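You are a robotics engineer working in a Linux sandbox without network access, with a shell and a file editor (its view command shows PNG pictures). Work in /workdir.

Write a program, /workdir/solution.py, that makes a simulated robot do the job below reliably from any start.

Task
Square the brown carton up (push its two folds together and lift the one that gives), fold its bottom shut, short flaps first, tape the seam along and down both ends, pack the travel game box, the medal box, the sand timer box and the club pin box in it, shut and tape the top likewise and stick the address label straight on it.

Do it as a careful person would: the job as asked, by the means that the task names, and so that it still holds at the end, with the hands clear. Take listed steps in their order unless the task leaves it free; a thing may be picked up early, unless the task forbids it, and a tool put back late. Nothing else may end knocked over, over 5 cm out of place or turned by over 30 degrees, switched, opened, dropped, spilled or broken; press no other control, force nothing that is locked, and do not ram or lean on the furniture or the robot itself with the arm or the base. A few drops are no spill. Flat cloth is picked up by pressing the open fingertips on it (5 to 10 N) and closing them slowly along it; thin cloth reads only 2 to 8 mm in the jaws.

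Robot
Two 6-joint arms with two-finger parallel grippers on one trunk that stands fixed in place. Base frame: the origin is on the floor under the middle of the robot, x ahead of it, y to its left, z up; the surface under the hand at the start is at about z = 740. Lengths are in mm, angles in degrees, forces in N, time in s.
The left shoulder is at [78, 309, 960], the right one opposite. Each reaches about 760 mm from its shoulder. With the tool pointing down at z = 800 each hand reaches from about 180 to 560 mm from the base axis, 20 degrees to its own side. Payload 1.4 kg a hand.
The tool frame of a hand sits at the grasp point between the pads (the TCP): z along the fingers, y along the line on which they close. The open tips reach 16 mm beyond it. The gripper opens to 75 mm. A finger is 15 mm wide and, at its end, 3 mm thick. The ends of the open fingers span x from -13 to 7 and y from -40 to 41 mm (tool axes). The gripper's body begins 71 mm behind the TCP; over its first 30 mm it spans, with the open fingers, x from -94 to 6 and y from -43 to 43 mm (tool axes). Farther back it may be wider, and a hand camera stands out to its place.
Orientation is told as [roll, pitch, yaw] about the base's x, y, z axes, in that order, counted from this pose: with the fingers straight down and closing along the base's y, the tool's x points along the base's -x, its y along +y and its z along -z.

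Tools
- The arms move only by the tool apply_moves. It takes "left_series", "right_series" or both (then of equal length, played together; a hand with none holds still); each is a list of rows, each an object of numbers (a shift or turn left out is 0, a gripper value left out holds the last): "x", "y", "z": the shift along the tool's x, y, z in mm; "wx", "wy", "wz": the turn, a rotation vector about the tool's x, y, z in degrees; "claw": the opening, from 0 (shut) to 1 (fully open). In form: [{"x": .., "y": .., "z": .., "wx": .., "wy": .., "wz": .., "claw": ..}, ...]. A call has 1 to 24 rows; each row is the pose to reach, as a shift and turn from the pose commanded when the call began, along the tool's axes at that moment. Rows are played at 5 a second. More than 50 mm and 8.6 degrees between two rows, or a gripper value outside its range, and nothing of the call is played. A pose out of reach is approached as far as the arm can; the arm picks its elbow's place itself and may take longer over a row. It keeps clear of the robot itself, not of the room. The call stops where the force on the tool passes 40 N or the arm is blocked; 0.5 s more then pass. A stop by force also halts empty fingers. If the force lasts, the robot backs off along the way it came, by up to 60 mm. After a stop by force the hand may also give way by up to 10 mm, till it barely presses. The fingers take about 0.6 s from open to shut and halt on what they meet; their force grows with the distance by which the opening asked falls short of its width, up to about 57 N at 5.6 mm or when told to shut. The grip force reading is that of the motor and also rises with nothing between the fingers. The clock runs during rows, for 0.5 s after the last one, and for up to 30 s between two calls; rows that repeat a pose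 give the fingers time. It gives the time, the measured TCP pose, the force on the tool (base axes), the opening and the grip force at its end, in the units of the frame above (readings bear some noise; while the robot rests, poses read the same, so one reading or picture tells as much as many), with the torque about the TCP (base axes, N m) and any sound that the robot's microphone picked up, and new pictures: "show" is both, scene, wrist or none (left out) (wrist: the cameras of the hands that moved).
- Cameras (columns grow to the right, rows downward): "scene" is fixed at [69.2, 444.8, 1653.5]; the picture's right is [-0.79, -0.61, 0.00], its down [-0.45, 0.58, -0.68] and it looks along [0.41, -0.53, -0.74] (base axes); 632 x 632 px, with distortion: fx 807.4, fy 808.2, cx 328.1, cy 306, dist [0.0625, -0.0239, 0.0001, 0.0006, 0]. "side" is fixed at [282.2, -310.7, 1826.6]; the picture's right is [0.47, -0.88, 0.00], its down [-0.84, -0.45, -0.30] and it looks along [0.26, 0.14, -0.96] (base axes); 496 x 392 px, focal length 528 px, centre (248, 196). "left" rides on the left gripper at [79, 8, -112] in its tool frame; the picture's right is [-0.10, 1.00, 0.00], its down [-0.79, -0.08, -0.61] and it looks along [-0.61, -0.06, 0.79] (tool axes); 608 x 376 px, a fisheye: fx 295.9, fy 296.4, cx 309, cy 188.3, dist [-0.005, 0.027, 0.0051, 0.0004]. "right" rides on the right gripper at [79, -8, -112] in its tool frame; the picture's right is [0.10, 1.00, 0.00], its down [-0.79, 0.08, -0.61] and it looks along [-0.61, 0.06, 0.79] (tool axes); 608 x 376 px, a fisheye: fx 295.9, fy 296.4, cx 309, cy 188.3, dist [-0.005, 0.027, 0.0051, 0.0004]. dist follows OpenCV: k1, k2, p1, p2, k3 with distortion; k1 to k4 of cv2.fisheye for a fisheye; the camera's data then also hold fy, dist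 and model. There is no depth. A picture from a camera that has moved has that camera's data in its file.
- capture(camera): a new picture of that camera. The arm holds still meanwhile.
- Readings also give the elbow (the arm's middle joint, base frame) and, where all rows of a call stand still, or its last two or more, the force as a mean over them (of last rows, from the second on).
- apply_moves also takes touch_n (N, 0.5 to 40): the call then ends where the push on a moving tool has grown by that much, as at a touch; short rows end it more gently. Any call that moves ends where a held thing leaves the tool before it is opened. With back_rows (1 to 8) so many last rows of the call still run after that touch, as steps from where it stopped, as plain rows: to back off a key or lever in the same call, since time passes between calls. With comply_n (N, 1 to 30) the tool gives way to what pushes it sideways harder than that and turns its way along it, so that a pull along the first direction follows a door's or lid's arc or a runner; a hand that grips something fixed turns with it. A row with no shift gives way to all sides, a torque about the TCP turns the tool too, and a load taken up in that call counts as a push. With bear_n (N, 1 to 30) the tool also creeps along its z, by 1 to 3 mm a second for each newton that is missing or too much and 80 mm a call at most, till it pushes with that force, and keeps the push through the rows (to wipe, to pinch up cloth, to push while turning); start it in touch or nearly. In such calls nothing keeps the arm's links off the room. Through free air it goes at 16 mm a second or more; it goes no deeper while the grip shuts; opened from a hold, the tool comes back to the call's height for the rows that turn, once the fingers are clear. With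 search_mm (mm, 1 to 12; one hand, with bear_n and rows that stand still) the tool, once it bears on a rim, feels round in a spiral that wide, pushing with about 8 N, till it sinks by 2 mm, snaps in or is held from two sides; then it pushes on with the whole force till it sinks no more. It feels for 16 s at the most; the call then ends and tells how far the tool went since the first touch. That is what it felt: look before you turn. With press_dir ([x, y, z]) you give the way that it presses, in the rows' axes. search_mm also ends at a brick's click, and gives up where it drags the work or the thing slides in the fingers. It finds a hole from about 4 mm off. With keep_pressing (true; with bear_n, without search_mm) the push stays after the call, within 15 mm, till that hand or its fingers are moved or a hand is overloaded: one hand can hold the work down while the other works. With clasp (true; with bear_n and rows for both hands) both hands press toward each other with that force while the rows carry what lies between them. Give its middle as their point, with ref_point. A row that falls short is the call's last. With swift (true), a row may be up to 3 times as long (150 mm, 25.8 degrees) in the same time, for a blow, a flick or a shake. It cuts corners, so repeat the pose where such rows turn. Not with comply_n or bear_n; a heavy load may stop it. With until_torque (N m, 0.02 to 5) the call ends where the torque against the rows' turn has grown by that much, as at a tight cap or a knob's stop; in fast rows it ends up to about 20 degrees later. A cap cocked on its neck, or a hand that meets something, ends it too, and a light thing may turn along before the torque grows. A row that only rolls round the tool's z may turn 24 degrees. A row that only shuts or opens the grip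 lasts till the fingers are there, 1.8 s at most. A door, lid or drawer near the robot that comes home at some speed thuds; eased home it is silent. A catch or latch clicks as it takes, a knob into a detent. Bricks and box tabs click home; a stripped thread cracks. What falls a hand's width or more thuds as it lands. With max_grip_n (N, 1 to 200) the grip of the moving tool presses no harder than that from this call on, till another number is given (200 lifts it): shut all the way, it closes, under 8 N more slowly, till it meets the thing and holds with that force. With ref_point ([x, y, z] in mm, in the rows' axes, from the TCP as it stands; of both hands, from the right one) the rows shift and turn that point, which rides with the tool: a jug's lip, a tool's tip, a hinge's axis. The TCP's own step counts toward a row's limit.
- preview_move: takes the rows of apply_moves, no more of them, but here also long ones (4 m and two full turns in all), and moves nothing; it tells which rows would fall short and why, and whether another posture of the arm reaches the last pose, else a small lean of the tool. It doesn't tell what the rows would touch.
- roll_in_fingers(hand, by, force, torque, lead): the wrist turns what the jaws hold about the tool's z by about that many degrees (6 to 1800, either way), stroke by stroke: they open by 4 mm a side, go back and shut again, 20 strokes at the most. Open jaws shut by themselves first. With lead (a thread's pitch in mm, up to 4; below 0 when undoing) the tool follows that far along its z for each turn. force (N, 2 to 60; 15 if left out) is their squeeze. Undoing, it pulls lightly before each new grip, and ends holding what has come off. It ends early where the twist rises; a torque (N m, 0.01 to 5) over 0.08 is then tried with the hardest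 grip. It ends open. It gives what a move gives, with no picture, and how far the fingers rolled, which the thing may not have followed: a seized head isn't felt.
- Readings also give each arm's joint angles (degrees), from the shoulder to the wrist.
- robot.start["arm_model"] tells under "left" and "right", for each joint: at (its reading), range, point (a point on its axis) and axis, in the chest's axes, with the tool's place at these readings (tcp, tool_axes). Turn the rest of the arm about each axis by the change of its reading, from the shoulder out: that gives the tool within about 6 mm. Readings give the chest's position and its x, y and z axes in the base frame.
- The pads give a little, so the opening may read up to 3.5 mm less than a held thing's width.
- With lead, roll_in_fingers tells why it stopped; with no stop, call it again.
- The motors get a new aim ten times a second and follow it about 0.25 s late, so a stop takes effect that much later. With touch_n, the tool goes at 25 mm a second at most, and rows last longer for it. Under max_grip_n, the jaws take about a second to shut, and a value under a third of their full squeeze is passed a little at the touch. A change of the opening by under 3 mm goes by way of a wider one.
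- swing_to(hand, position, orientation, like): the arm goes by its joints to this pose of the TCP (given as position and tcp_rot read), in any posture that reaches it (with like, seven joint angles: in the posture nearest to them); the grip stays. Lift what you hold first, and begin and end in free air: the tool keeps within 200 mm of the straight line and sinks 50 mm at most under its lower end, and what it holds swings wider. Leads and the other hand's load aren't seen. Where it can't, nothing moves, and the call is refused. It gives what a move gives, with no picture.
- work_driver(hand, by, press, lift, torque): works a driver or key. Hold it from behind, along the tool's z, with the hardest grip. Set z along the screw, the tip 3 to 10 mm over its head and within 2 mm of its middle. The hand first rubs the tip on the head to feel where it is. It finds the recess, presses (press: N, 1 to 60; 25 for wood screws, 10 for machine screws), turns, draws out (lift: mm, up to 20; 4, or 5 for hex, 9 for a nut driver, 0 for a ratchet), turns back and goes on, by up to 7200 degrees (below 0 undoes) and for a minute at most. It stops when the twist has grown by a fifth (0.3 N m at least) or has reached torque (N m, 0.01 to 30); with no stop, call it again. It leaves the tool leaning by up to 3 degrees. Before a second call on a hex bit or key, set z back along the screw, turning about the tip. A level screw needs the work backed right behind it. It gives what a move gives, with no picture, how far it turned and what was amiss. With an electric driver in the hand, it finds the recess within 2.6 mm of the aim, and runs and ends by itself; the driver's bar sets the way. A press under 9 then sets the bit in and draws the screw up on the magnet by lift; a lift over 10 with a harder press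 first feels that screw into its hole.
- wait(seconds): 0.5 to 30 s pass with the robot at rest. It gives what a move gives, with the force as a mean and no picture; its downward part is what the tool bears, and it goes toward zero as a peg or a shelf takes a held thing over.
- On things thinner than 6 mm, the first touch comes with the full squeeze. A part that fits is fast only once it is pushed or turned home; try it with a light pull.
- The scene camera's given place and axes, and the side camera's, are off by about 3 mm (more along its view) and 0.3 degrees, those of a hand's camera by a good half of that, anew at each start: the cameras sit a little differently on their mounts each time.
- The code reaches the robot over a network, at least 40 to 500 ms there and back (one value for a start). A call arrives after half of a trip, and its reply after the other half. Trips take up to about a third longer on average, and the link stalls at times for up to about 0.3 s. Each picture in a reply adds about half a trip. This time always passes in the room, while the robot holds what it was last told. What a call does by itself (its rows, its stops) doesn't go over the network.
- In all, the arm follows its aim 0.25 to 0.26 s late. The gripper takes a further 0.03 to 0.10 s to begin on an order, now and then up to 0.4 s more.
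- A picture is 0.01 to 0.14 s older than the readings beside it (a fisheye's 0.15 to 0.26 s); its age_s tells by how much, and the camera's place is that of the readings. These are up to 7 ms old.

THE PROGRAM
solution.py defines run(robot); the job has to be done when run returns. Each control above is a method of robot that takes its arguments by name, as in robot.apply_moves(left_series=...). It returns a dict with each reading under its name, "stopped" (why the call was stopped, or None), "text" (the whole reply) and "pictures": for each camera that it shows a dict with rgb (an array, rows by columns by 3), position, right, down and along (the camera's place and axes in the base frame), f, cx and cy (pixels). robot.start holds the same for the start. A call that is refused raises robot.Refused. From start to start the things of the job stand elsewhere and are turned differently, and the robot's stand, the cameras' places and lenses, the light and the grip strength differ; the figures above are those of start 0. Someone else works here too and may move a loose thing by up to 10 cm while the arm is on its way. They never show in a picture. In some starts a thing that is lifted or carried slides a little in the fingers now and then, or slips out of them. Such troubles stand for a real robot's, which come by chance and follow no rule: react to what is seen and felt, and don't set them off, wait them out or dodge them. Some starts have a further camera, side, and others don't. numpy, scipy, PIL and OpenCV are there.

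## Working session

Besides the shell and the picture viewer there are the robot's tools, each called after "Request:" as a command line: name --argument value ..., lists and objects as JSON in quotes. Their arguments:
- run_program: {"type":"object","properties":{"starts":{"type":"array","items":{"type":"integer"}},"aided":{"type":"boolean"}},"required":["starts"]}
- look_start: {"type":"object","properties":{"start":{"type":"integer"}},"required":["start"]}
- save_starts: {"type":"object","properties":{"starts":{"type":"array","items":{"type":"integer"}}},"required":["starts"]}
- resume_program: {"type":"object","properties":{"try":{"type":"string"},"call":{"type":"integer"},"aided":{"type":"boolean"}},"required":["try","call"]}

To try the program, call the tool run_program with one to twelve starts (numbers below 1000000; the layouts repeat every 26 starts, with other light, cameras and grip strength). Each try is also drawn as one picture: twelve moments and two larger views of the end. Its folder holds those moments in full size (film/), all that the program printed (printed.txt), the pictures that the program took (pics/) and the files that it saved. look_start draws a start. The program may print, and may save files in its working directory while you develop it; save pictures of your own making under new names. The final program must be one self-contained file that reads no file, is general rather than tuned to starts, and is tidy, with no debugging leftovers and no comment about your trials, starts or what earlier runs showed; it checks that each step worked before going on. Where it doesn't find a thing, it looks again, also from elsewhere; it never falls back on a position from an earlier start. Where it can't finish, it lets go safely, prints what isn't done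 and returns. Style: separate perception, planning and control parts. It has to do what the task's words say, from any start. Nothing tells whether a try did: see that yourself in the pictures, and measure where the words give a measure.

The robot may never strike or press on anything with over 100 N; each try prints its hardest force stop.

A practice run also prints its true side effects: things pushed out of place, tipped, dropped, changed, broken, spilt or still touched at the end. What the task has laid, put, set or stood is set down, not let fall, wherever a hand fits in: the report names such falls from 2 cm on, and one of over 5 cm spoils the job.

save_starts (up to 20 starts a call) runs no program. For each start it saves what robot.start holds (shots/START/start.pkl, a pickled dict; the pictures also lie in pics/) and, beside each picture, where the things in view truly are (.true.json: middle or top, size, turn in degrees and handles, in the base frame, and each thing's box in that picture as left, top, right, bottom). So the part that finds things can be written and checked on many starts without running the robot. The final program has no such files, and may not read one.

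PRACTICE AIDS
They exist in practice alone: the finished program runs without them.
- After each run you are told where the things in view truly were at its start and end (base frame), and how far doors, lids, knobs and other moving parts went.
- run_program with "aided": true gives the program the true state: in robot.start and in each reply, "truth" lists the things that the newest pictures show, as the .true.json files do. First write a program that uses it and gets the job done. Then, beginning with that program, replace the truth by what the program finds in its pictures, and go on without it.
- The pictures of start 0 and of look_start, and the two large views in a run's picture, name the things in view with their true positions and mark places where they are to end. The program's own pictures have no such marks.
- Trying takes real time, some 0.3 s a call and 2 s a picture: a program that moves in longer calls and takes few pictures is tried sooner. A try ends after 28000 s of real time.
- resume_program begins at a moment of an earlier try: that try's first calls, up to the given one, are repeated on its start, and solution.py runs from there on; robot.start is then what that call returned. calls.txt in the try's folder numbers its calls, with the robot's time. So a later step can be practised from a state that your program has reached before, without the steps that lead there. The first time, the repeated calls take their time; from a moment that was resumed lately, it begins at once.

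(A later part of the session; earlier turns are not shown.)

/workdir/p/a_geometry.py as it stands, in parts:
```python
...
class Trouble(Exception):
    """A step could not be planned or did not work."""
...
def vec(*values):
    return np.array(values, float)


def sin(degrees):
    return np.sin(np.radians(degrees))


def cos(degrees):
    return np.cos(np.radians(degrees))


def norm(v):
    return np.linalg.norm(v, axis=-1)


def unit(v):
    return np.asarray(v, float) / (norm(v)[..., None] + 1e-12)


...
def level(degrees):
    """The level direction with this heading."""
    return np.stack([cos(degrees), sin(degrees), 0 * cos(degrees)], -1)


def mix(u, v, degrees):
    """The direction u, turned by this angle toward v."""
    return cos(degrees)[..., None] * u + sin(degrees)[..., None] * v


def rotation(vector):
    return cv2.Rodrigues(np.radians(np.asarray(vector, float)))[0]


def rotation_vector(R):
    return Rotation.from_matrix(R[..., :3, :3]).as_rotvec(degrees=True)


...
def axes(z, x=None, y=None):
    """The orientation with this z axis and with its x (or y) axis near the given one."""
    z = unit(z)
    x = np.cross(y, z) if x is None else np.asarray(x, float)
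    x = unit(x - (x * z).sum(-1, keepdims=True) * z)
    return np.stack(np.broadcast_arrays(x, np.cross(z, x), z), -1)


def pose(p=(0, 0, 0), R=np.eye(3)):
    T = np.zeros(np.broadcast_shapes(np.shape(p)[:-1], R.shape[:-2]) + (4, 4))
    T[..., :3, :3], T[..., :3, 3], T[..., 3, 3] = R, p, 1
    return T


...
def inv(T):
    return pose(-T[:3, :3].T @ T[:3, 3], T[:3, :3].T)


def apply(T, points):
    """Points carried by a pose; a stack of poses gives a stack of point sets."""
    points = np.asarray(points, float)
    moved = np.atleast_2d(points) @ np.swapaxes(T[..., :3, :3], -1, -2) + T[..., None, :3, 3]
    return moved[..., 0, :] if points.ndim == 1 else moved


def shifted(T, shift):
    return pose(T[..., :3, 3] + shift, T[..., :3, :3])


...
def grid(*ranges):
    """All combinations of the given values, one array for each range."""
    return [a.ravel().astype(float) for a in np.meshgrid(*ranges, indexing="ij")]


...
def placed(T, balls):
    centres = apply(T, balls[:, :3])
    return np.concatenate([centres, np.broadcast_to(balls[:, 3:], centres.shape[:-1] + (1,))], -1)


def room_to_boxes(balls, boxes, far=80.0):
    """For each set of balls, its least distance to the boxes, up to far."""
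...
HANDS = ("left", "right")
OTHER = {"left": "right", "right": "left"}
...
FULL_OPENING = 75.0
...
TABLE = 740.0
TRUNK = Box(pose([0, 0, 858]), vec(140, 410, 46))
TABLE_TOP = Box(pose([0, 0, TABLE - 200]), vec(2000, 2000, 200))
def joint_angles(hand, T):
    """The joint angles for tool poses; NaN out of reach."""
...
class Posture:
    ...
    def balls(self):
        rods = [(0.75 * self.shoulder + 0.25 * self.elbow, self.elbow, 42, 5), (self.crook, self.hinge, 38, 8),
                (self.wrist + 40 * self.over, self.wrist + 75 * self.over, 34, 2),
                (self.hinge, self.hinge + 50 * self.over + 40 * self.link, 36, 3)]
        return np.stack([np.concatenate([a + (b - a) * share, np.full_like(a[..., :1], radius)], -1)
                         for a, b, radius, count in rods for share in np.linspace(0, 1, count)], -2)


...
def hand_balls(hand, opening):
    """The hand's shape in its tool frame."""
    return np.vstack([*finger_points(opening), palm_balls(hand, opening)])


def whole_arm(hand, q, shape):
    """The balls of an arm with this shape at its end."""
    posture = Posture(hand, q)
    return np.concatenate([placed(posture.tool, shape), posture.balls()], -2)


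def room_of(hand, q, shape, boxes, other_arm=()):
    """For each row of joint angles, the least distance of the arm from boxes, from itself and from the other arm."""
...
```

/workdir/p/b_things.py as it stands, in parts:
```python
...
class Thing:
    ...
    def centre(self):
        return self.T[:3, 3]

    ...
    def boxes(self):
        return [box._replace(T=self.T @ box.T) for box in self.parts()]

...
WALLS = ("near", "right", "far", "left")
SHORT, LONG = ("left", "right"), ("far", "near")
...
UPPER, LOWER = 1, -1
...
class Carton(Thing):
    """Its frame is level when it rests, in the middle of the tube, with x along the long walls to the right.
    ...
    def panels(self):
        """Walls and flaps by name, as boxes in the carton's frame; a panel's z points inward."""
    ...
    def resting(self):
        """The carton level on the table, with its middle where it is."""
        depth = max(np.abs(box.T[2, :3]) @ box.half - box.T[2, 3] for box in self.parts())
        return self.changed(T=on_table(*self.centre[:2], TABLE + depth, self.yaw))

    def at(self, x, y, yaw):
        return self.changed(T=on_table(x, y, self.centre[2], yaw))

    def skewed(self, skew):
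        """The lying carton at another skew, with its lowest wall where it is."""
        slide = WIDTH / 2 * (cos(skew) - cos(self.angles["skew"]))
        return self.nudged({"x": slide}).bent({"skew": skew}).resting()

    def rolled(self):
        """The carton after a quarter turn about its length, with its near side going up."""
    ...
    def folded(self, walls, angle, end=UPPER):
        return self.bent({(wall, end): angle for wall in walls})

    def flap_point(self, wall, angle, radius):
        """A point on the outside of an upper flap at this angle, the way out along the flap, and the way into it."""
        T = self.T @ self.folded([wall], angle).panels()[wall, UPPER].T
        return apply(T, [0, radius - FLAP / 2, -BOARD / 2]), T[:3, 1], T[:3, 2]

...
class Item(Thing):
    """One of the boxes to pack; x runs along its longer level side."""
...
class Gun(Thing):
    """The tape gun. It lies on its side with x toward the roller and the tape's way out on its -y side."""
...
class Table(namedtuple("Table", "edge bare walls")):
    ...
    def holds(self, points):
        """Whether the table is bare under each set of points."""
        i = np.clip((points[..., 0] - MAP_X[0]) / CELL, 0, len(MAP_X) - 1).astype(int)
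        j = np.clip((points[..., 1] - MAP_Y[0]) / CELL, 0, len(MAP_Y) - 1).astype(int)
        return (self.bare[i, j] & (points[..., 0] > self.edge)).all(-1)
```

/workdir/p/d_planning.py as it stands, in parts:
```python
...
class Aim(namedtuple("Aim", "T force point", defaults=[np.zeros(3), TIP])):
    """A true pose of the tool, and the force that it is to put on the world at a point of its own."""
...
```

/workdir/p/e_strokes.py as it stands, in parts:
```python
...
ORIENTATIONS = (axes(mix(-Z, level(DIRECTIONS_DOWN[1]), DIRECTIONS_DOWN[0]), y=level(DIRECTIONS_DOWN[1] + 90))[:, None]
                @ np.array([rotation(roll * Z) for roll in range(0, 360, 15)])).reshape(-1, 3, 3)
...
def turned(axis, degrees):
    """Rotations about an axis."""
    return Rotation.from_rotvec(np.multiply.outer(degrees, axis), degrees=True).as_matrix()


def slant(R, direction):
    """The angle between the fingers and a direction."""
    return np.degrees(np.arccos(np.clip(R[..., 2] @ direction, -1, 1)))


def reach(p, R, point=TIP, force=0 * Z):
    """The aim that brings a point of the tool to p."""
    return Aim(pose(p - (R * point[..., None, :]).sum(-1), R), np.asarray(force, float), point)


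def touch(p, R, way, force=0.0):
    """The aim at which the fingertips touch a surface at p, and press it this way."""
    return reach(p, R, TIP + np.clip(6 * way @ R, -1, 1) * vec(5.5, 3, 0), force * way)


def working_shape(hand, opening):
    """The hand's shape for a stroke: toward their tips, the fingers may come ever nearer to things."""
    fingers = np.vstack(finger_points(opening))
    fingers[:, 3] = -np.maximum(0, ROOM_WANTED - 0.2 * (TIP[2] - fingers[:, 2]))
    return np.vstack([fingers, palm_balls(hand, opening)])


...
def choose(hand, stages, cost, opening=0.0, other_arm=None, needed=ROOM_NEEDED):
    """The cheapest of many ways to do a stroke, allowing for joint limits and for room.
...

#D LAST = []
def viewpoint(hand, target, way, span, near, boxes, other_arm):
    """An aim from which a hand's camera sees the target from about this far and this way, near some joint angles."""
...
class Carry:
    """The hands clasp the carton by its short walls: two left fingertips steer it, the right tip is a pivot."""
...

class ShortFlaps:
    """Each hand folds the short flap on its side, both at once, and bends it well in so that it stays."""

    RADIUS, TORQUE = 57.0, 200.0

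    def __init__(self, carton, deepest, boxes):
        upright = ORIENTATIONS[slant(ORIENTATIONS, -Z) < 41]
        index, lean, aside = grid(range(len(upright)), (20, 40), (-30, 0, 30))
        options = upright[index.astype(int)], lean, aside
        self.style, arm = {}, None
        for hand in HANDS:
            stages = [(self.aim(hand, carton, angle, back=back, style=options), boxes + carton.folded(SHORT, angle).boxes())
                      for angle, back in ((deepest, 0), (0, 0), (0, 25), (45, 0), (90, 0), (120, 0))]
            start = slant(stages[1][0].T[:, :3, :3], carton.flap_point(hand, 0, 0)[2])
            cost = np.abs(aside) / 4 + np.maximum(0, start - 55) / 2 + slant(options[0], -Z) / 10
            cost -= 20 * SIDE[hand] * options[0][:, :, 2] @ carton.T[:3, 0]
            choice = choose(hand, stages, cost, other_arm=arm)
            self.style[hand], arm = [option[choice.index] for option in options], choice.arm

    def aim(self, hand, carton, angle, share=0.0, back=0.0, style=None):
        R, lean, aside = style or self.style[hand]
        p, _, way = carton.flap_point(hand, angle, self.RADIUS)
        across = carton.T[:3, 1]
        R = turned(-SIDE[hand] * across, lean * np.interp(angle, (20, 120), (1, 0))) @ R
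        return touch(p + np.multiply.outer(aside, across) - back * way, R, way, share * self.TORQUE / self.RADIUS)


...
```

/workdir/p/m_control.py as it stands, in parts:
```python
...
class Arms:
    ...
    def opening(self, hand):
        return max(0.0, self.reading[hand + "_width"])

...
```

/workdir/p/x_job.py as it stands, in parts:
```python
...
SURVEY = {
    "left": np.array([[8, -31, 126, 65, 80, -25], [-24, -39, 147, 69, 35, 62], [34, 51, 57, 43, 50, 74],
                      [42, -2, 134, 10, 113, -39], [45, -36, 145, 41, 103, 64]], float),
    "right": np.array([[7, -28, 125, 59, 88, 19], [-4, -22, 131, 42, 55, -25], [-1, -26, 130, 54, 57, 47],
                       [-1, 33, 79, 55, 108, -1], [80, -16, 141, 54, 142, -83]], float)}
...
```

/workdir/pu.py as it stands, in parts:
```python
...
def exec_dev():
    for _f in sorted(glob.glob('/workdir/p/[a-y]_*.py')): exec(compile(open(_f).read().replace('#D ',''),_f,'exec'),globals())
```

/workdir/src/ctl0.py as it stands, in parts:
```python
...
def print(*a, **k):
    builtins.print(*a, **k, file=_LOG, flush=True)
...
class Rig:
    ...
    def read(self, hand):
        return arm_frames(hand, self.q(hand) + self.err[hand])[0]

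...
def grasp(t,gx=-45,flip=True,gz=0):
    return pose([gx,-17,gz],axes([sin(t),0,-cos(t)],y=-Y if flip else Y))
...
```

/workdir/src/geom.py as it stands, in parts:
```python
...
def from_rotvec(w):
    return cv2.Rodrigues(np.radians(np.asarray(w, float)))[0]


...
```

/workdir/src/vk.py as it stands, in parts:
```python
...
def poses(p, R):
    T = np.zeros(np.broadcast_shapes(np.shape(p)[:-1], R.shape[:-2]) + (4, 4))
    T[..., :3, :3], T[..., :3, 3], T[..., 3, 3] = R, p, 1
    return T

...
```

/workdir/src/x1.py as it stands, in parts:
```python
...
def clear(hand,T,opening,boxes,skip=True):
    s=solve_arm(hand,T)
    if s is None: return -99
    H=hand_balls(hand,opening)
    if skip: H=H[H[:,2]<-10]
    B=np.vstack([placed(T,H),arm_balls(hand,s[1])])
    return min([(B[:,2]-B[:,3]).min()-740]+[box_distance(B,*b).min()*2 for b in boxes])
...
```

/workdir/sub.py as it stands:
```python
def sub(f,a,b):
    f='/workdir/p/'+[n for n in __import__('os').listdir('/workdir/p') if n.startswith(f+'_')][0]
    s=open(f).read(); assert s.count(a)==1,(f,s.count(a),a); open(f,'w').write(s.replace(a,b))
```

```bash
cd /workdir && python3 - <<'EOF'
s=open('p/e_strokes.py').read()
s=s[:s.index('class ShortFlaps')]+'''class Folding:
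    """One hand folds a flap while the other backs the carton from the opposite side.

    One of them, the fork, uses both open fingertips so that the carton cannot swing round. It folds last.
    """

    RADIUS = 61.0

    def __init__(self, carton, walls, boxes):
        self.wall = dict(zip(HANDS, walls))
        self.fork, self.torque = ("left", 290.0) if walls == SHORT else ("right", 430.0)
        self.opening = {self.fork: FULL_OPENING, OTHER[self.fork]: 0.0}
        self.backing_height = {self.fork: 25.0, OTHER[self.fork]: -12.0}
        self.R, arm = {}, None
        for hand in (self.fork, OTHER[self.fork]):
            inward = carton.flap_point(self.wall[hand], 0, 0)[2]
            tilt, flip = grid(range(35, 71, 5), (-1, 1))
            R = axes(mix(-Z, inward, tilt), y=np.multiply.outer(flip, np.cross(Z, inward)))
            if hand != self.fork:
                R = ORIENTATIONS[(slant(ORIENTATIONS, inward) < 70) & (slant(ORIENTATIONS, -Z) < 71)]
            stages = [(self.aim(hand, carton, angle, radius, back=back, R=R),
                       boxes + carton.folded([self.wall[hand]], angle).boxes())
                      for angle, radius, back in ((0, None, 0), (0, None, 25), (45, None, 0), (92, None, 0),
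                                                  (0, self.backing_height[hand], 0))]
            cost = np.abs(slant(R, inward) - 40) / 2 + np.abs(slant(R, -Z) - 52) / 3
            choice = choose(hand, stages, cost, self.opening[hand], arm)
            self.R[hand], arm = R[choice.index], choice.arm[[4, 4, 4, 4, 3]]

    def aim(self, hand, carton, angle, radius=None, force=0.0, back=0.0, R=None):
        p, _, way = carton.flap_point(self.wall[hand], angle, radius or self.RADIUS)
        return touch(p - back * way, self.R[hand] if R is None else R, way, force)

    def aims(self, pusher, carton, angle, share=0.0, back=0.0):
        force, backer = share * self.torque / self.RADIUS, OTHER[pusher]
        return {pusher: self.aim(pusher, carton, angle, force=force, back=back),
                backer: self.aim(backer, carton, 0, self.backing_height[backer], 0.9 * force * max(0, cos(angle)), back)}


class Creasing:
    """The fingers straddle a short wall, take its flap down and pinch it toward the wall, so that it stays folded."""

    WIDE, DEPTH, ABOVE = 64.0, 46.0, 72.0

    def __init__(self, carton, wall, boxes, arms):
        self.wall = wall
        options = grid(range(-40, 41, 5), (-1, 1), range(-40, 41, 10))
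        about = boxes + [box for name, box in zip(carton.panels(), carton.boxes()) if name not in (wall, (wall, UPPER))]
        stages = [(self.aim(carton, height, self.WIDE, 8, style=options), about) for height in (-self.DEPTH, self.ABOVE)]
        cost = np.abs(options[0]) / 4 + np.abs(options[2]) / 4
        self.hand, choice = either_hand(lambda hand: choose(hand, stages, cost, self.WIDE, [arms[OTHER[hand]]]))
        self.style = [option[choice.index] for option in options]

    def aim(self, carton, height, opening, gap=0.0, force=0.0, style=None):
        """The aim with the tips at this height over the hinge and the outer finger this gap from the wall."""
        lean, flip, aside = style or self.style
        hinge, _, inward = carton.flap_point(self.wall, 0, 0)
        R = turned(inward, lean) @ axes(-Z, y=np.multiply.outer(flip, inward))
        p = hinge + height * Z + (opening / 2 - gap) * inward + np.multiply.outer(aside, carton.T[:3, 1])
        return reach(p, R, force=-force * Z)


class Holding:
    """The left hand keeps the lid down and the carton in its place for taping."""

    def __init__(self, carton, boxes):
        tilt, flip = grid(range(30, 66, 5), (-1, 1))
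        R = axes(mix(-Z, carton.T[:3, 0], tilt), y=np.multiply.outer(flip, carton.T[:3, 1]))
        stages = [(self.across(carton, up, R=R), boxes + carton.folded(WALLS, 90).boxes()) for up in (0, 70)]
        self.R = R[choose("left", stages, np.abs(tilt - 47) / 2, FULL_OPENING).index]

    def across(self, carton, up=0.0, force=0.0, R=None):
        """A fingertip on each long flap, near the end at which the tape arrives last."""
        return touch(lid_point(carton, -75, 0, up), self.R if R is None else R, -Z, force)

    def plan_aside(self, carton, boxes, gun_arm):
        R = ORIENTATIONS[(slant(ORIENTATIONS, -Z) > 35) & (slant(ORIENTATIONS, -Z) < 81)]
        index, *spots = grid(range(len(R)), (-20, 10, 40), (56,))
        R = R[index.astype(int)]
        stages = [(self.aside(carton, up, style=(R, *spots)), boxes + carton.folded(WALLS, 90).boxes()) for up in (0, 25)]
        cost = slant(R, -Z) / 10 + np.abs(spots[0]) / 10
        i = choose("left", stages, cost, other_arm=[gun_arm], needed=3).index
        self.style = R[i], *[spot[i] for spot in spots]

    def aside(self, carton, up=0.0, force=0.0, style=None):
        """The shut fingertips on the far flap, beside the tape's way."""
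        R, along, across = style or self.style
        return touch(lid_point(carton, along, across, up), R, -Z, force)


def lid_point(carton, along, across, up=0.0):
    offset = np.multiply.outer(along, carton.T[:3, 0]) + np.multiply.outer(across, carton.T[:3, 1])
    return vec(*carton.centre[:2], carton.lid + up) + offset


def roller_aim(carton, grasp, along, up, lean, force=(0.0, 0.0)):
    """The aim that puts the roller of the held gun over the seam. Along and force are counted toward the left.

    With no lean the gun hangs straight down; with a lean its handle trails.
    """
    way = -carton.T[:3, 0]
    x, y = -mix(Z, way, lean), mix(-way, Z, lean)
    R = np.column_stack([x, y, np.cross(x, y)]) @ grasp[:3, :3]
    return reach(lid_point(carton, -along, 0, up), R, apply(inv(grasp), Gun.ROLLER), force[0] * way + force[1] * Z)


# =============================================================================
# PLANNING: picking and placing
# =============================================================================
TAPING_GRASP = pose([-55, -17, -3], axes(mix(-Z, X, 30), y=-Y))
Grasps = namedtuple("Grasps", "T cost width")                   # poses of the tool in a thing's frame


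def item_grasps(item):
    """From above, leaning about the line on which the fingers close."""
    turn, lean, offset = grid((0, 90, 180, 270), range(-60, 61, 5), (-0.25, -0.12, 0, 0.12, 0.25))
    width, length = item.size[np.int32(turn % 180 == 0)], item.size[np.int32(turn % 180 != 0)]
    R = axes(mix(-Z, level(turn), lean), y=level(turn + 90))
    tips = (offset * (length - 30) * 1.2 + 8 * sin(lean))[:, None] * level(turn) + (10 - item.size[2] / 2) * Z
    cost = np.abs(lean) / 6 + np.abs(offset) * 12 + np.maximum(0, width - 53) * 2
    return Grasps(*(field[width < 62] for field in (reach(tips, R).T, cost, width)))


def gun_grasps():
    """Grasps of the handle, close to the gun's weight, that serve for shifting it."""
    lean, flip = grid(range(0, 61, 5), (-1, 1))
    return Grasps(pose([-48, -17, -3], axes(mix(-Z, X, lean), y=np.multiply.outer(flip, Y))), np.abs(lean - 25) / 5, 22 + 0 * lean)


Transfer = namedtuple("Transfer", "hand grasp width goal cost")


def transfer(thing, goals, costs, grasps, boxes, arms, hands=HANDS, over=40.0):
    """How one hand best takes a thing to one of some goal poses. over is how far it comes down on them."""
    k, g = (index.astype(int) for index in grid(range(len(grasps.T)), range(len(goals))))
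    stages = [(Aim(shifted(T @ grasps.T[k], up * Z)), boxes) for T, up in ((goals[g], 0), (thing.T, 0), (goals[g], over), (thing.T, 50))]

    def attempt(hand, width):
        cost = np.where(grasps.width[k] == width, grasps.cost[k] + costs[g], np.inf)
        return choose(hand, stages, cost, width + 9, [arms[OTHER[hand]]], needed=4)

    (hand, width), choice = cheapest(itertools.product(hands, set(grasps.width)), lambda option: attempt(*option))
    return Transfer(hand, grasps.T[k[choice.index]], width, goals[g[choice.index]], choice.cost)


def free_places(thing, xs, ys, yaws, table, boxes, room):
    """Level poses at which a thing would lie on bare table, clear of some boxes."""
    x, y, yaw = grid(xs, ys, yaws)
    T = pose(np.column_stack([x, y, 0 * x + thing.centre[2]]), turned(Z, yaw))
    shape = placed(T, body(thing))
    outer = shape[..., :3] + 1.2 * shape[..., 3:] * unit((shape[..., :3] - T[:, None, :3, 3]) * [1, 1, 0])
    return T[table.holds(outer) & (room_to_boxes(shape, [box for box in boxes if box is not TABLE_TOP]) > room)]


def body(thing):
    """Balls that stand for an item or the gun, in its own frame."""
    if isinstance(thing, Gun):
        return Gun.BALLS
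    x, y = grid(*[np.linspace(-h, h, int(h / 9) + 2) for h in (thing.size[:2] - thing.size[2]) / 2 + 3])
    return np.column_stack([x, y, 0 * x, 0 * x + thing.size[2] / 2])


'''
s=s.replace('''#D LAST = []
''','''def cheapest(options, plan):
    """The option whose plan costs least, and that plan."""
    plans, trouble = [], Trouble("there is no way to do it")
    for option in options:
        try:
            plans.append((option, plan(option)))
        except Trouble as failure:
            trouble = failure
    if not plans:
        raise trouble
    return min(plans, key=lambda pair: pair[1].cost)


#D LAST = []
''').replace("either_hand(lambda","cheapest(HANDS, lambda")
open('p/e_strokes.py','w').write(s)
EOF
cat > t_p1.py <<'EOF'
exec(open('pu.py').read()); exec_dev()
B=[TRUNK,TABLE_TOP]
ARMS={h:whole_arm(h,SURVEY[h][0],hand_balls(h,75)) for h in HANDS}
def T(f,w=21):
    LAST.clear(); t=time.time()
    try: r=f()
    except Trouble as e: r=None
    return (' '.join(f"{h[0]}{c:2d}/{m:2d}/{r_:2d}" for h,c,m,r_ in LAST)).ljust(w)+('|' if r else 'X')
def up(x,y,yaw,fl): return Carton(x,y,yaw).skewed(90).rolled().at(x,y,yaw).folded(WALLS,fl,LOWER).resting()
def hold(c):
    h=Holding(c,B); balls=[]
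    for s,z,l in ((20,12,0),(100,12,0),(100,12,30),(100,12,52),(132,12,52),(126,-60,52),(130,-60,35)):
        T_=roller_aim(c,TAPING_GRASP,s,z,l).T; balls.append(whole_arm('right',joint_angles('right',T_),np.vstack([hand_balls('right',22),placed(inv(TAPING_GRASP),Gun.BALLS)])))
    h.plan_aside(c,B,np.vstack(balls)); return h
if __name__=='__main__':
 t0=time.time()
 for name,fl in (('bottom',0),('top',90)):
  print(name,'short, crease l, crease r, hold, (carry)')
  for yaw in (-44,-52):
    for x in (400,440):
      for y in (-140,-220):
        c=up(x,y,yaw,fl); ly=c.folded(WALLS,90).rolled()
        print(yaw,x,y,T(lambda:Folding(c,SHORT,B),19),*[T(lambda:Creasing(c.folded(SHORT,55),w,B,ARMS),19) for w in SHORT],T(lambda:hold(c),19),
          *([T(lambda:Carry(Carton(*p).skewed(90),c,90,B),19) for p in ((400,-260,-90),(530,-290,-80))] if not fl else [T(lambda:Carry(ly,ly,90,B),19)]))
 print(time.time()-t0)
EOF
timeout 550 python3 t_p1.py
```

```text
bottom short, crease l, crease r, hold, (carry)
-44 400 -140 l 2/54/13          X r51/ 4/ 6          |                    X l 1/58/14 l 5/31/14| l 7/21/13 r 7/15/13| l 5/16/13 r 8/18/13|
-44 400 -220 l 2/65/13          X r44/ 6/ 6          |                    X l 1/51/14 l 6/26/14| l 7/26/13 r10/18/13| l 5/16/13 r 8/18/13|
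-44 440 -140 l 2/59/13          X                    X                    X l 1/57/14 l 6/35/14| l 7/26/14 r 9/16/13| l 5/16/13 r 8/18/13|
-44 440 -220 l 2/58/13          X r47/ 4/ 6          |                    X l 1/42/14 l 7/42/14| l 5/16/14 r10/18/13| l 5/21/13 r 8/18/13|
-52 400 -140 l 2/52/13 r40/10/ 7|                    X                    X l 1/59/14 l 7/38/14| l 7/22/14 r 3/15/13| l 5/16/13 r 6/18/13|
-52 400 -220 l 2/67/13          X r45/ 6/ 6          |                    X l 1/53/14 l 7/23/14| l 5/16/14 r 6/22/13| l 5/19/13 r 6/18/14|
-52 440 -140 l 2/58/13          X                    X                    X l 1/57/14 l 8/45/14| l 5/16/13 r 4/24/13| l 5/18/13 r 6/18/13|
-52 440 -220 l 2/59/13          X r51/ 4/ 6          |                    X l 1/44/14 l 7/19/14| l 5/16/14 r 6/16/14| l 5/16/13 r 6/18/14|
top short, crease l, crease r, hold, (carry)
-44 400 -140 l 2/43/13          X l37/ 6/ 9 r25/14/ 9| r35/12/ 6          | l 1/61/14 l 5/29/14| l17/14/12 r 6/24/14|
-44 400 -220 l 2/61/13          X r23/18/ 9          | r31/10/ 9          | l 1/65/14 l 6/41/14| l15/20/12 r10/18/14|
-44 440 -140 l 2/48/13          X r30/16/ 6          | r48/ 4/ 6          | l 1/68/14 l 5/25/14| l15/23/12 r 7/15/14|
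-44 440 -220 l 2/65/13          X r23/15/ 9          | r43/ 7/ 6          | l 1/58/14 l 6/18/14| l13/11/13 r21/ 8/14|
-52 400 -140 l 2/42/13 r25/15/ 8| l40/ 4/ 9 r27/13/ 9| r33/14/ 6          | l 1/60/14 l 7/21/14| l15/30/12 r 3/23/13|
-52 400 -220 l 2/58/13 r44/ 7/ 7| r23/17/ 9          | r30/11/ 9          | l 1/67/14 l 7/51/14| l15/30/12 r 8/20/14|
-52 440 -140 l 2/48/13 r31/17/ 7| r32/14/ 6          | r44/ 6/ 6          | l 1/67/14 l 7/47/13| l 9/14/13 r 3/16/13|
-52 440 -220 l 2/63/13          X r25/14/ 9          | r40/ 9/ 6          | l 1/60/14 l 7/31/14| l 7/18/13 r 8/16/14|
7.786350250244141
```

```bash
cd /workdir && python3 - <<'EOF'
from sub import sub
sub('e','WIDE, DEPTH, ABOVE = 64.0, 46.0, 72.0','WIDE, DEPTH, ABOVE = 64.0, 36.0, 64.0')
EOF
cat > t_p2.py <<'EOF'
exec(open('t_p1.py').read().split("if __name__")[0])
def one(c,angles):
    R=ORIENTATIONS; st=[]
    for a in angles:
        p,_,way=c.flap_point('right',a,61); st.append((touch(p,R,way),B+c.folded(['right'],a).boxes()))
    ch=choose('right',st,0*R[:,0,0]); r=R[ch.index]; return f"z{r[:,2]*10}"
for fl in (0,90):
  for yaw in (-50,-60,-75,-90):
    for x in (400,440):
      for y in (-130,-200):
        c=up(x,y,yaw,fl)
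        print(fl,yaw,x,y,*[T(lambda:one(c,a),9) for a in ((0,),(45,),(92,),(0,45,80))],T(lambda:Folding(c,SHORT,B),19),*[T(lambda:Creasing(c.folded(SHORT,55),w,B,ARMS),19) for w in SHORT])
EOF
timeout 500 python3 t_p2.py
```

```text
0 -50 400 -130 r 0/17/14| r 0/18/14| r 0/16/14| r 3/24/12| l 2/51/13 r37/12/ 7| r19/11/13          | r26/ 6/13          |
0 -50 400 -200 r 0/36/14| r 0/20/14| r 0/25/14| r 2/16/13| l 2/64/13          X r16/13/13          | r25/ 7/13          |
0 -50 440 -130 r 0/26/14| r 0/45/14| r 0/63/14| r 3/18/12| l 2/56/13          X r23/14/10          | r32/14/ 7          |
0 -50 440 -200 r 0/30/14| r 0/38/14| r 0/57/14| r 3/20/12| l 2/65/13          X r18/11/13          | r33/13/ 7          |
0 -60 400 -130 r 0/29/14| r 0/28/14| r 0/22/14| r 0/18/13| l 2/52/13 r29/12/ 8| r21/ 9/13          | r23/ 8/13          |
0 -60 400 -200 r 0/22/14| r 0/29/14| r 0/17/14| r 3/27/12| l 2/64/13 r38/17/ 5| r17/12/13          | r22/ 9/13          |
0 -60 440 -130 r 0/21/14| r 0/61/14| r 0/20/14| r 3/21/12| l 2/59/13 r34/26/ 6| r26/12/10          | r29/17/ 7          |
0 -60 440 -200 r 0/21/14| r 0/18/14| r 0/49/14| r 3/23/12| l 2/65/13 r42/13/ 5| r20/10/13          | r29/17/ 7          |
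0 -75 400 -130 r 0/16/14| r 0/58/14| r 0/31/14| r 0/18/14| l 2/57/13 r 5/25/14| r25/ 6/13          | r19/11/13          |
0 -75 400 -200 r 0/23/14| r 0/54/14| r 0/26/14| r 0/20/14| l 2/63/13 r17/16/10| r19/11/13          | r18/11/13          |
0 -75 440 -130 r 0/18/14| r 0/37/14| r 0/30/14| r 0/28/14| l 2/55/13 r 5/24/14| r29/16/ 7          | r25/13/10          |
0 -75 440 -200 r 0/39/13| r 0/28/14| r 0/29/14| r 0/17/13| l 2/58/13 r20/14/10| r24/ 8/13          | r24/ 7/13          |
0 -90 400 -130 r 0/23/14| r 0/29/14| r 0/37/14| r 0/30/14| l 2/45/13 r 3/31/14| r31/14/ 7          | r17/12/13          |
0 -90 400 -200 r 0/29/14| r 0/17/14| r 0/22/14| r 0/28/14| l 2/49/13 r 4/23/14| r23/ 8/13          | r16/13/13          |
0 -90 440 -130 r 0/32/14| r 0/18/14| r 0/33/14| r 0/28/14| l 2/41/13 r 3/31/14| r38/10/ 7          | r21/ 9/13          |
0 -90 440 -200 r 0/24/14| r 0/41/14| r 0/23/14| r 0/18/14| l 2/39/13 r 4/26/14| r29/17/ 7          | r20/10/13          |
90 -50 400 -130 r 0/26/14| r 0/18/14| r 0/16/14| r 0/15/13| l 2/40/13 r29/19/ 7| l21/ 8/16 r10/21/16| r10/16/16          |
90 -50 400 -200 r 0/30/14| r 0/32/14| r 0/27/14| r 1/17/13| l 2/54/13 r38/11/ 7| r10/24/16          | r10/18/16          |
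90 -50 440 -130 r 0/18/14| r 0/58/14| r 0/24/14| r 1/21/13| l 2/46/13 r31/20/ 7| r10/17/16          | r12/17/13          |
90 -50 440 -200 r 0/34/14| r 0/24/14| r 0/48/14| r 2/27/13| l 2/59/13          X r10/21/16          | r12/18/13          |
90 -60 400 -130 r 0/18/14| r 0/28/14| r 0/21/14| r 0/25/14| l 2/41/13 r 6/17/13| l20/10/13 r10/19/16| r10/18/16          |
90 -60 400 -200 r 0/35/14| r 0/36/14| r 0/26/14| r 0/17/14| l 2/53/13 r28/11/11| r10/23/16          | r10/19/16          |
90 -60 440 -130 r 0/42/14| r 0/25/14| r 0/28/14| r 0/19/14| l 2/48/13 r14/10/13| l47/ 4/ 7 r10/15/16| r12/20/13          |
90 -60 440 -200 r 0/28/14| r 0/52/14| r 0/51/14| r 2/15/13| l 2/60/13 r34/18/ 6| r10/20/16          | r12/20/13          |
90 -75 400 -130 r 0/38/14| r 0/44/14| r 0/35/14| r 0/46/14| l 2/51/13 r 4/16/13| l21/ 9/13 r10/16/16| r10/20/16          |
90 -75 400 -200 r 0/40/14| r 0/29/14| r 0/27/14| r 0/25/14| l 2/61/13 r 5/18/14| r10/21/16          | r10/21/16          |
90 -75 440 -130 r 0/23/14| r 0/18/14| r 0/38/14| r 0/28/14| l 2/55/13 r 4/23/14| l36/11/ 7 r12/19/13| r10/16/16          |
90 -75 440 -200 r 0/35/13| r 0/50/14| r 0/25/14| r 0/24/13| l 2/61/13 r 5/16/13| r10/17/16          | r10/17/16          |
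90 -90 400 -130 r 0/32/14| r 0/19/14| r 0/50/14| r 0/44/14| l 2/45/13 r 3/38/14| l23/ 8/13 r12/19/13| r10/22/16          |
90 -90 400 -200 r 0/18/14| r 0/51/14| r 0/45/14| r 0/47/14| l 2/49/13 r 3/30/14| r10/19/16          | r10/23/16          |
90 -90 440 -130 r 0/34/14| r 0/44/14| r 0/60/14| r 0/54/14| l 2/43/13 r 3/38/14| l31/14/ 7 r13/14/13| r10/19/16          |
90 -90 440 -200 r 0/26/14| r 0/31/14| r 0/58/14| r 0/28/14| l 2/47/13 r 3/29/14| r12/21/13          | r10/20/16          |
```

```bash
cd /workdir && python3 - <<'EOF'
s=open('p/e_strokes.py').read()
a=s.index('        self.fork, self.torque ='); b=s.index('    def aims(self, pusher')
s=s[:a]+'''        self.fork, self.torque, self.last = ("left", 290.0, 100) if walls == SHORT else ("right", 430.0, 90)
        self.opening = {self.fork: FULL_OPENING, OTHER[self.fork]: 0.0}
        self.backing_height = {self.fork: 25.0, OTHER[self.fork]: -12.0}
        self.style, arm = {}, None
        for hand in (self.fork, OTHER[self.fork]):
            def stages(style, *moments):
                return [(self.aim(hand, carton, angle, radius, back=back, style=style),
                         boxes + carton.folded([self.wall[hand]], angle).boxes()) for angle, radius, back in moments]

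            inward = carton.flap_point(self.wall[hand], 0, 0)[2]
            tilt, flip = grid(range(30, 71, 5), (-1, 1))
            R = axes(mix(-Z, inward, tilt), y=np.multiply.outer(flip, np.cross(Z, inward)))
            R = R if hand == self.fork else ORIENTATIONS[slant(ORIENTATIONS, inward) < 95]
            cost = np.abs(slant(R, inward) - 42) / 3 + np.abs(slant(R, -Z) - 48) / 3
            ending = stages((R, 0 * R[:, 0]), (self.last, None, 0), (75, None, 0))
            last = R[choose(hand, ending, cost, self.opening[hand], arm and arm[:1]).index]
            turns = rotation_vector(last.T @ R)
            cost = np.abs(slant(R, inward) - 40) / 2 + norm(turns) / 4
            moments = (0, None, 0), (0, None, 25), (30, None, 0), (55, None, 0), (0, self.backing_height[hand], 0)
            choice = choose(hand, stages((last, turns), *moments), cost, self.opening[hand], arm)
            self.style[hand], arm = (last, turns[choice.index]), [choice.arm[4]] * 4 + [choice.arm[3]]

    def aim(self, hand, carton, angle, radius=None, force=0.0, back=0.0, style=None):
        last, turn = style or self.style[hand]
        R = last @ Rotation.from_rotvec(turn * np.interp(angle, (25, 80), (1, 0)), degrees=True).as_matrix()
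        p, _, way = carton.flap_point(self.wall[hand], angle, radius or self.RADIUS)
        return touch(p - back * way, R, way, force)

'''+s[b:]
open('p/e_strokes.py','w').write(s)
EOF
cat > t_p2.py <<'EOF'
exec(open('t_p1.py').read().split("if __name__")[0])
for fl in (0,90):
  for yaw in (-45,-52,-58):
    for x in (400,440):
      for y in (-140,-220):
        c=up(x,y,yaw,fl)
        print(fl,yaw,x,y,T(lambda:Folding(c,SHORT,B),39),T(lambda:Folding(c.folded(SHORT,90),LONG,B),39))
f=Folding(up(420,-180,-50,0),SHORT,B); print([(s[0][:,2]*10,s[1]) for s in f.style.values()])
EOF
timeout 500 python3 t_p2.py
```

```text
0 -45 400 -140 l 2/68/13 l 0/53/14 r16/25/13 r28/18/11| r 1/39/14 r 0/32/13 l 1/19/14 l10/19/13|
0 -45 400 -220 l 2/64/13 l 0/64/13 r16/17/13 r50/14/ 9| r 1/39/14 r 0/37/13 l 3/20/14 l 9/24/13|
0 -45 440 -140 l 2/74/13 l 0/59/13 r16/18/13 r28/18/11| r 1/47/14 r 0/39/14 l 3/32/14 l11/25/14|
0 -45 440 -220 l 2/56/13 l 0/57/13 r19/14/13 r63/13/ 5| r 1/47/14 r 0/43/13 l 4/27/14 l10/17/13|
0 -52 400 -140 l 2/67/13 l 0/52/13 r 4/20/13 r14/18/13| r 1/37/14 r 0/29/14 l 2/19/14 l10/20/14|
0 -52 400 -220 l 2/66/13 l 0/66/13 r17/17/13 r37/14/10| r 1/36/14 r 0/32/13 l 4/29/14 l10/19/13|
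0 -52 440 -140 l 2/74/13 l 0/58/14 r 7/14/13 r14/18/13| r 1/45/14 r 0/35/13 l 4/30/13 l14/11/14|
0 -52 440 -220 l 2/58/13 l 0/58/13 r18/29/13 r34/18/10| r 1/44/14 r 0/38/13 l 5/26/14 l 9/17/14|
0 -58 400 -140 l 2/67/13 l 0/53/14 r 3/19/14 r11/16/13| r 1/36/13 r 0/28/13 l 3/19/14 l14/15/13|
0 -58 400 -220 l 2/66/13 l 0/67/14 r16/20/11 r24/14/12| r 1/34/14 r 0/29/13 l 5/14/14 l17/19/13|
0 -58 440 -140 l 2/75/13 l 0/60/13 r 5/14/14 r11/16/13| r 1/44/14 r 0/33/13 l 5/18/14 l17/12/13|
0 -58 440 -220 l 2/58/13 l 0/58/13 r17/15/11 r22/15/12| r 1/41/14 r 0/34/13 l 7/24/14 l17/17/14|
90 -45 400 -140 l 2/61/13 l 0/43/14 r 4/14/14 r18/16/13| r 1/29/14 r 0/20/13 l 1/32/14 l 8/19/13|
90 -45 400 -220 l 2/73/13 l 0/60/13 r14/20/13 r44/14/12| r 1/29/14 r 0/25/13 l 3/30/14 l11/24/13|
90 -45 440 -140 l 2/68/13 l 0/48/13 r14/20/13 r30/18/13| r 1/38/13 r 0/28/14 l 2/15/14 l10/19/13|
90 -45 440 -220 l 2/66/13 l 0/65/13 r16/14/13 r54/ 7/12| r 1/38/14 r 0/32/13 l 3/24/14 l12/17/13|
90 -52 400 -140 l 2/60/13 l 0/42/13 r 2/16/14 r13/18/13| r 1/27/14 r 0/16/14 l 2/32/14 l 7/20/14|
90 -52 400 -220 l 2/75/13 l 0/58/13 r 4/18/13 r23/17/13| r 1/25/14 r 0/19/13 l 4/35/14 l 8/19/14|
90 -52 440 -140 l 2/67/13 l 0/48/14 r 4/28/13 r14/18/13| r 1/36/14 r 0/24/13 l 3/15/14 l15/11/14|
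90 -52 440 -220 l 2/67/13 l 0/63/13 r 9/12/13 r28/18/13| r 1/34/14 r 0/26/13 l 4/22/14 l10/17/13|
90 -58 400 -140 l 2/60/13 l 0/42/14 r 1/16/14 r 9/19/13| r 1/26/14 r 1/14/13 l 3/19/14 l13/20/13|
90 -58 400 -220 l 2/75/13 l 0/57/14 r 3/18/14 r16/16/13| r 1/23/14 r 0/15/13 l 4/21/14 l17/19/13|
90 -58 440 -140 l 2/68/13 l 0/49/13 r 3/27/14 r11/18/13| r 1/34/14 r 0/21/14 l 5/28/14 l14/25/13|
90 -58 440 -220 l 2/67/13 l 0/64/13 r 7/12/13 r19/13/13| r 1/32/14 r 0/22/13 l 5/20/14 l27/27/13|
[(array([ 4.9, -5.9, -6.4]), array([0., 0., 0.])), (array([ 0.9,  4.9, -8.7]), array([-25. , -18.4,  22. ]))]
```

```bash
cd /workdir && cat > t_p2.py <<'EOF'
exec(open('t_p1.py').read().split("if __name__")[0])
c=up(430,-170,-57,90); floor=TABLE+7
def slot(name,s,n,turn=0,extra=()):
    it=Item(name,None); G=[];cs=[]
    for tilt in (0,5,10):
        p=lid_point(c,s,n); p[2]=floor+it.size[2]/2+it.size[1]/2*sin(tilt)
        G.append(pose(p,c.T[:3,:3]@rotation(np.sign(n)*tilt*X)@rotation(turn*Z))); cs.append(tilt/2)
    it.T=shifted(G[0],250*Z+0*X); g=item_grasps(it); out=[]
    k,gi=(i.astype(int) for i in grid(range(len(g.T)),range(3))); G=np.array(G)
    for h in HANDS:
        w=it.size[int(turn==0)]
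        st=[(Aim(shifted(G[gi]@g.T[k],u*Z)),B+c.boxes()+list(extra)) for u in (0,40,100,170)]
        LAST.clear()
        try:
            ch=choose(h,st,np.where(g.width[k]==w,g.cost[k]+np.array(cs)[gi],np.inf),w+8,needed=0); R=st[0][0].T[ch.index][:3,:3]
            out.append(f"{h[0]}{LAST[0][2]:2d}/{LAST[0][3]:2d} ln{np.degrees(np.arcsin(R[:,2]@c.T[:3,0])):3.0f} c{'LR'[int(R[:,0]@c.T[:3,0]>0)]} t{gi[ch.index]*5:2d}")
        except Trouble: out.append('-'*19)
    return ' '.join(out)
for name,ns,ss in (('travel game box',(26,-26),(-35,0,30)),('sand timer box',(-30,30),(-40,0,40)),('medal box',(-28,28),(-78,-58,-30,30,58,78)),('club pin box',(-30,30),(-74,-45,45,74))):
    for s in ss: print(name[:8],f"{s:4d}",*[f" n{n:3d} "+slot(name,s,n) for n in ns])
EOF
timeout 500 python3 t_p2.py
```

```text
travel g  -35  n 26 ------------------- r19/ 5 ln-10 cR t10  n-26 ------------------- -------------------
travel g    0  n 26 ------------------- r25/ 6 ln  5 cL t10  n-26 ------------------- -------------------
travel g   30  n 26 ------------------- r28/ 6 ln 15 cL t10  n-26 ------------------- -------------------
sand tim  -40  n-30 ------------------- -------------------  n 30 ------------------- r19/ 3 ln-10 cR t10
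sand tim    0  n-30 ------------------- -------------------  n 30 ------------------- r25/ 5 ln  5 cL t10
sand tim   40  n-30 ------------------- -------------------  n 30 ------------------- r27/ 6 ln 10 cL t10
medal bo  -78  n-28 ------------------- -------------------  n 28 ------------------- -------------------
medal bo  -58  n-28 ------------------- -------------------  n 28 ------------------- -------------------
medal bo  -30  n-28 ------------------- -------------------  n 28 ------------------- r19/ 4 ln-10 cR t10
medal bo   30  n-28 ------------------- -------------------  n 28 ------------------- r28/ 5 ln 15 cL t10
medal bo   58  n-28 l19/ 0 ln 50 cL t10 -------------------  n 28 l20/ 0 ln 50 cL t10 r35/ 4 ln 30 cL t10
medal bo   78  n-28 l 9/ 0 ln 50 cL t10 -------------------  n 28 l 9/ 0 ln 50 cL t10 r41/ 0 ln 40 cL t10
club pin  -74  n-30 ------------------- -------------------  n 30 ------------------- -------------------
club pin  -45  n-30 ------------------- -------------------  n 30 ------------------- r18/ 0 ln-15 cR t10
club pin   45  n-30 ------------------- -------------------  n 30 ------------------- r32/ 6 ln 25 cL t10
club pin   74  n-30 l17/ 4 ln 50 cL t10 -------------------  n 30 l17/ 3 ln 50 cL t10 r37/ 3 ln 35 cL t10
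```

```bash
cd /workdir && python3 - <<'EOF'
from sub import sub
sub('e','+ (10 - item.size[2] / 2) * Z','+ (item.size[2] / 2 - 16) * Z')
EOF
cat > t_p2.py <<'EOF'
exec(open('t_p1.py').read().split("if __name__")[0])
import sys
floor=TABLE+7
def slot(c,name,s,n,base=0,turn=0,extra=()):
    it=Item(name,None); g=item_grasps(it); out=[]
    k,tilt=grid(range(len(g.T)),(0,5,10,14)); k=k.astype(int); sg=np.sign(n)
    def at(up,share,ease=0):
        p=lid_point(c,s,n*share); p[2]=floor+base+it.size[2]/2+up
        return pose(p+np.multiply.outer(it.size[1]/2*sin(tilt),Z),c.T[:3,:3]@turned(X,sg*tilt*share+ease))
    for h in ('right',):
        w=it.size[1]
        st=[(Aim(at(*a)@g.T[k]),B+c.boxes()+list(extra)) for a in ((0,1),(35,.85),(80,.4),(130,0),(185-base,0,8))]
        LAST.clear()
        try:
            ch=choose(h,st,np.where(g.width[k]==w,g.cost[k]+tilt/2,np.inf),w+8,needed=0); R=st[0][0].T[ch.index][:3,:3]
            rooms=[int(room_of(h,joint_angles(h,a.T[ch.index])[None],working_shape(h,w+8),b)[0]) for a,b in st[:3]]
            out.append(f"m{LAST[0][2]:2d} {rooms} ln{np.degrees(np.arcsin(R[:,2]@c.T[:3,0])):3.0f} c{'LR'[int(R[:,0]@c.T[:3,0]>0)]} t{tilt[ch.index]:2.0f}".ljust(32))
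        except Trouble: out.append('-'*32)
    return ' '.join(out)
c=up(430,-170,-57,90)
for name,ns,ss,base in (('travel game box',(24,-24),(-30,0,20,40),0),('sand timer box',(30,-30),(-40,-20,0,20,45),0),('medal box',(26,-26),(0,35,58),0),('medal box',(18,24),(0,),34),('club pin box',(30,-30),(-30,0,45,60),0),('club pin box',(-24,-30),(0,),34)):
    for s in ss: print(name[:8],f"{s:4d}",base,*[f" n{n:3d} "+slot(c,name,s,n,base) for n in ns])
EOF
timeout 500 python3 t_p2.py
```

```text
travel g  -30 0  n 24 m16 [13, 13, 16] ln -5 cL t14     n-24 --------------------------------
travel g    0 0  n 24 m22 [10, 13, 16] ln 10 cR t14     n-24 m23 [2, 2, 13] ln 15 cL t 5     
travel g   20 0  n 24 m16 [12, 14, 17] ln -5 cL t14     n-24 m23 [3, 4, 13] ln 15 cL t 5     
travel g   40 0  n 24 m22 [10, 13, 17] ln 10 cR t14     n-24 m25 [2, 4, 13] ln 20 cL t 5     
sand tim  -40 0  n 30 m18 [6, 6, 16] ln-10 cR t 5       n-30 --------------------------------
sand tim  -20 0  n 30 m20 [10, 13, 13] ln  0 cR t14     n-30 --------------------------------
sand tim    0 0  n 30 m21 [9, 17, 19] ln  5 cR t14      n-30 m22 [2, 2, 20] ln 10 cL t 5     
sand tim   20 0  n 30 m21 [11, 12, 15] ln  5 cR t14     n-30 m24 [4, 4, 20] ln 15 cL t 5     
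sand tim   45 0  n 30 m32 [8, 8, 11] ln 35 cL t10       n-30 m26 [4, 5, 18] ln 20 cL t 5     
medal bo    0 0  n 26 m20 [10, 12, 13] ln  0 cR t14     n-26 --------------------------------
medal bo   35 0  n 26 m25 [5, 5, 15] ln 15 cL t10       n-26 --------------------------------
medal bo   58 0  n 26 m33 [8, 8, 11] ln 35 cL t14       n-26 --------------------------------
medal bo    0 34  n 18 m17 [15, 16, 27] ln  5 cR t10     n 24 m16 [14, 15, 27] ln  5 cR t14   
club pin  -30 0  n 30 m17 [6, 6, 13] ln-15 cR t14       n-30 --------------------------------
club pin    0 0  n 30 m20 [7, 12, 13] ln  0 cL t14      n-30 --------------------------------
club pin   45 0  n 30 m29 [6, 6, 7] ln 25 cL t10        n-30 --------------------------------
club pin   60 0  n 30 m34 [8, 9, 9] ln 35 cL t14        n-30 --------------------------------
club pin    0 34  n-24 m16 [9, 11, 27] ln  0 cR t 5      n-30 m16 [7, 11, 29] ln -0 cR t10    
```

```bash
cd /workdir && cat > t_p3.py <<'EOF'
exec(open('t_p1.py').read().split("if __name__")[0])
c=up(430,-170,-57,90); floor=TABLE+7
it=Item('sand timer box',None)
for n,t in ((30,10),(-30,-10)):
  for turn,lean in ((0,5),(180,5),(0,0),(180,0)):
    R=axes(mix(-Z,level(turn),lean),y=level(turn+90)); p=lid_point(c,0,n); p[2]=floor+17+3
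    T=pose(p,c.T[:3,:3]@turned(X,t))@reach(vec(0,0,1),R).T; q=joint_angles('right',T); sh=working_shape('right',42)
    b=whole_arm('right',q,sh); r=room_to_boxes(b[:,None],c.boxes()); k=r.argmin()
    print(n,turn,lean,q,r.min().round(1),k,len(sh),apply(inv(c.T),b[k,:3]),apply(inv(T),b[k,:3]))
EOF
timeout 100 python3 t_p3.py
```

```text
30 0 5 [ 15.6  36.8 102.8  29.4  91.8  72.8] -4.8 152 153 [-97.8   0.1  96.6] [  85.   -8. -117.]
30 180 5 [ 23.1  35.  105.8  30.2  83.4 -99.8] -4.8 152 153 [97.8 15.8 99.4] [  85.   -8. -117.]
30 0 0 [ 13.4  38.4 100.5  31.6  86.7  70.7] 6.5 152 153 [-86.5  -1.3 104.6] [  85.   -8. -117.]
30 180 0 [ 25.5  34.8 106.9  28.3  88.7 -97.4] 6.5 152 153 [ 86.5  14.4 107.3] [  85.   -8. -117.]
-30 0 5 [15.8 42.  93.1 52.9 97.7 72.9] -12.0 167 153 [ 48.3  73.5 146.9] [ -66.1   71.7 -166.3]
-30 180 5 [ 23.2  40.4  96.2  54.1  86.8 -99.6] -15.5 167 153 [-13.8  75.2 143.5] [ -31.4  -73.9 -166.3]
-30 0 0 [13.6 43.6 91.1 54.7 93.3 70.9] -16.5 167 153 [ 67.1  71.8 142.2] [ -68.6   70.9 -166.3]
-30 180 0 [ 25.6  40.   97.7  52.2  91.3 -97.3] -17.4 167 153 [-32.9  75.3 141.6] [ -34.4  -74.4 -166.3]
```

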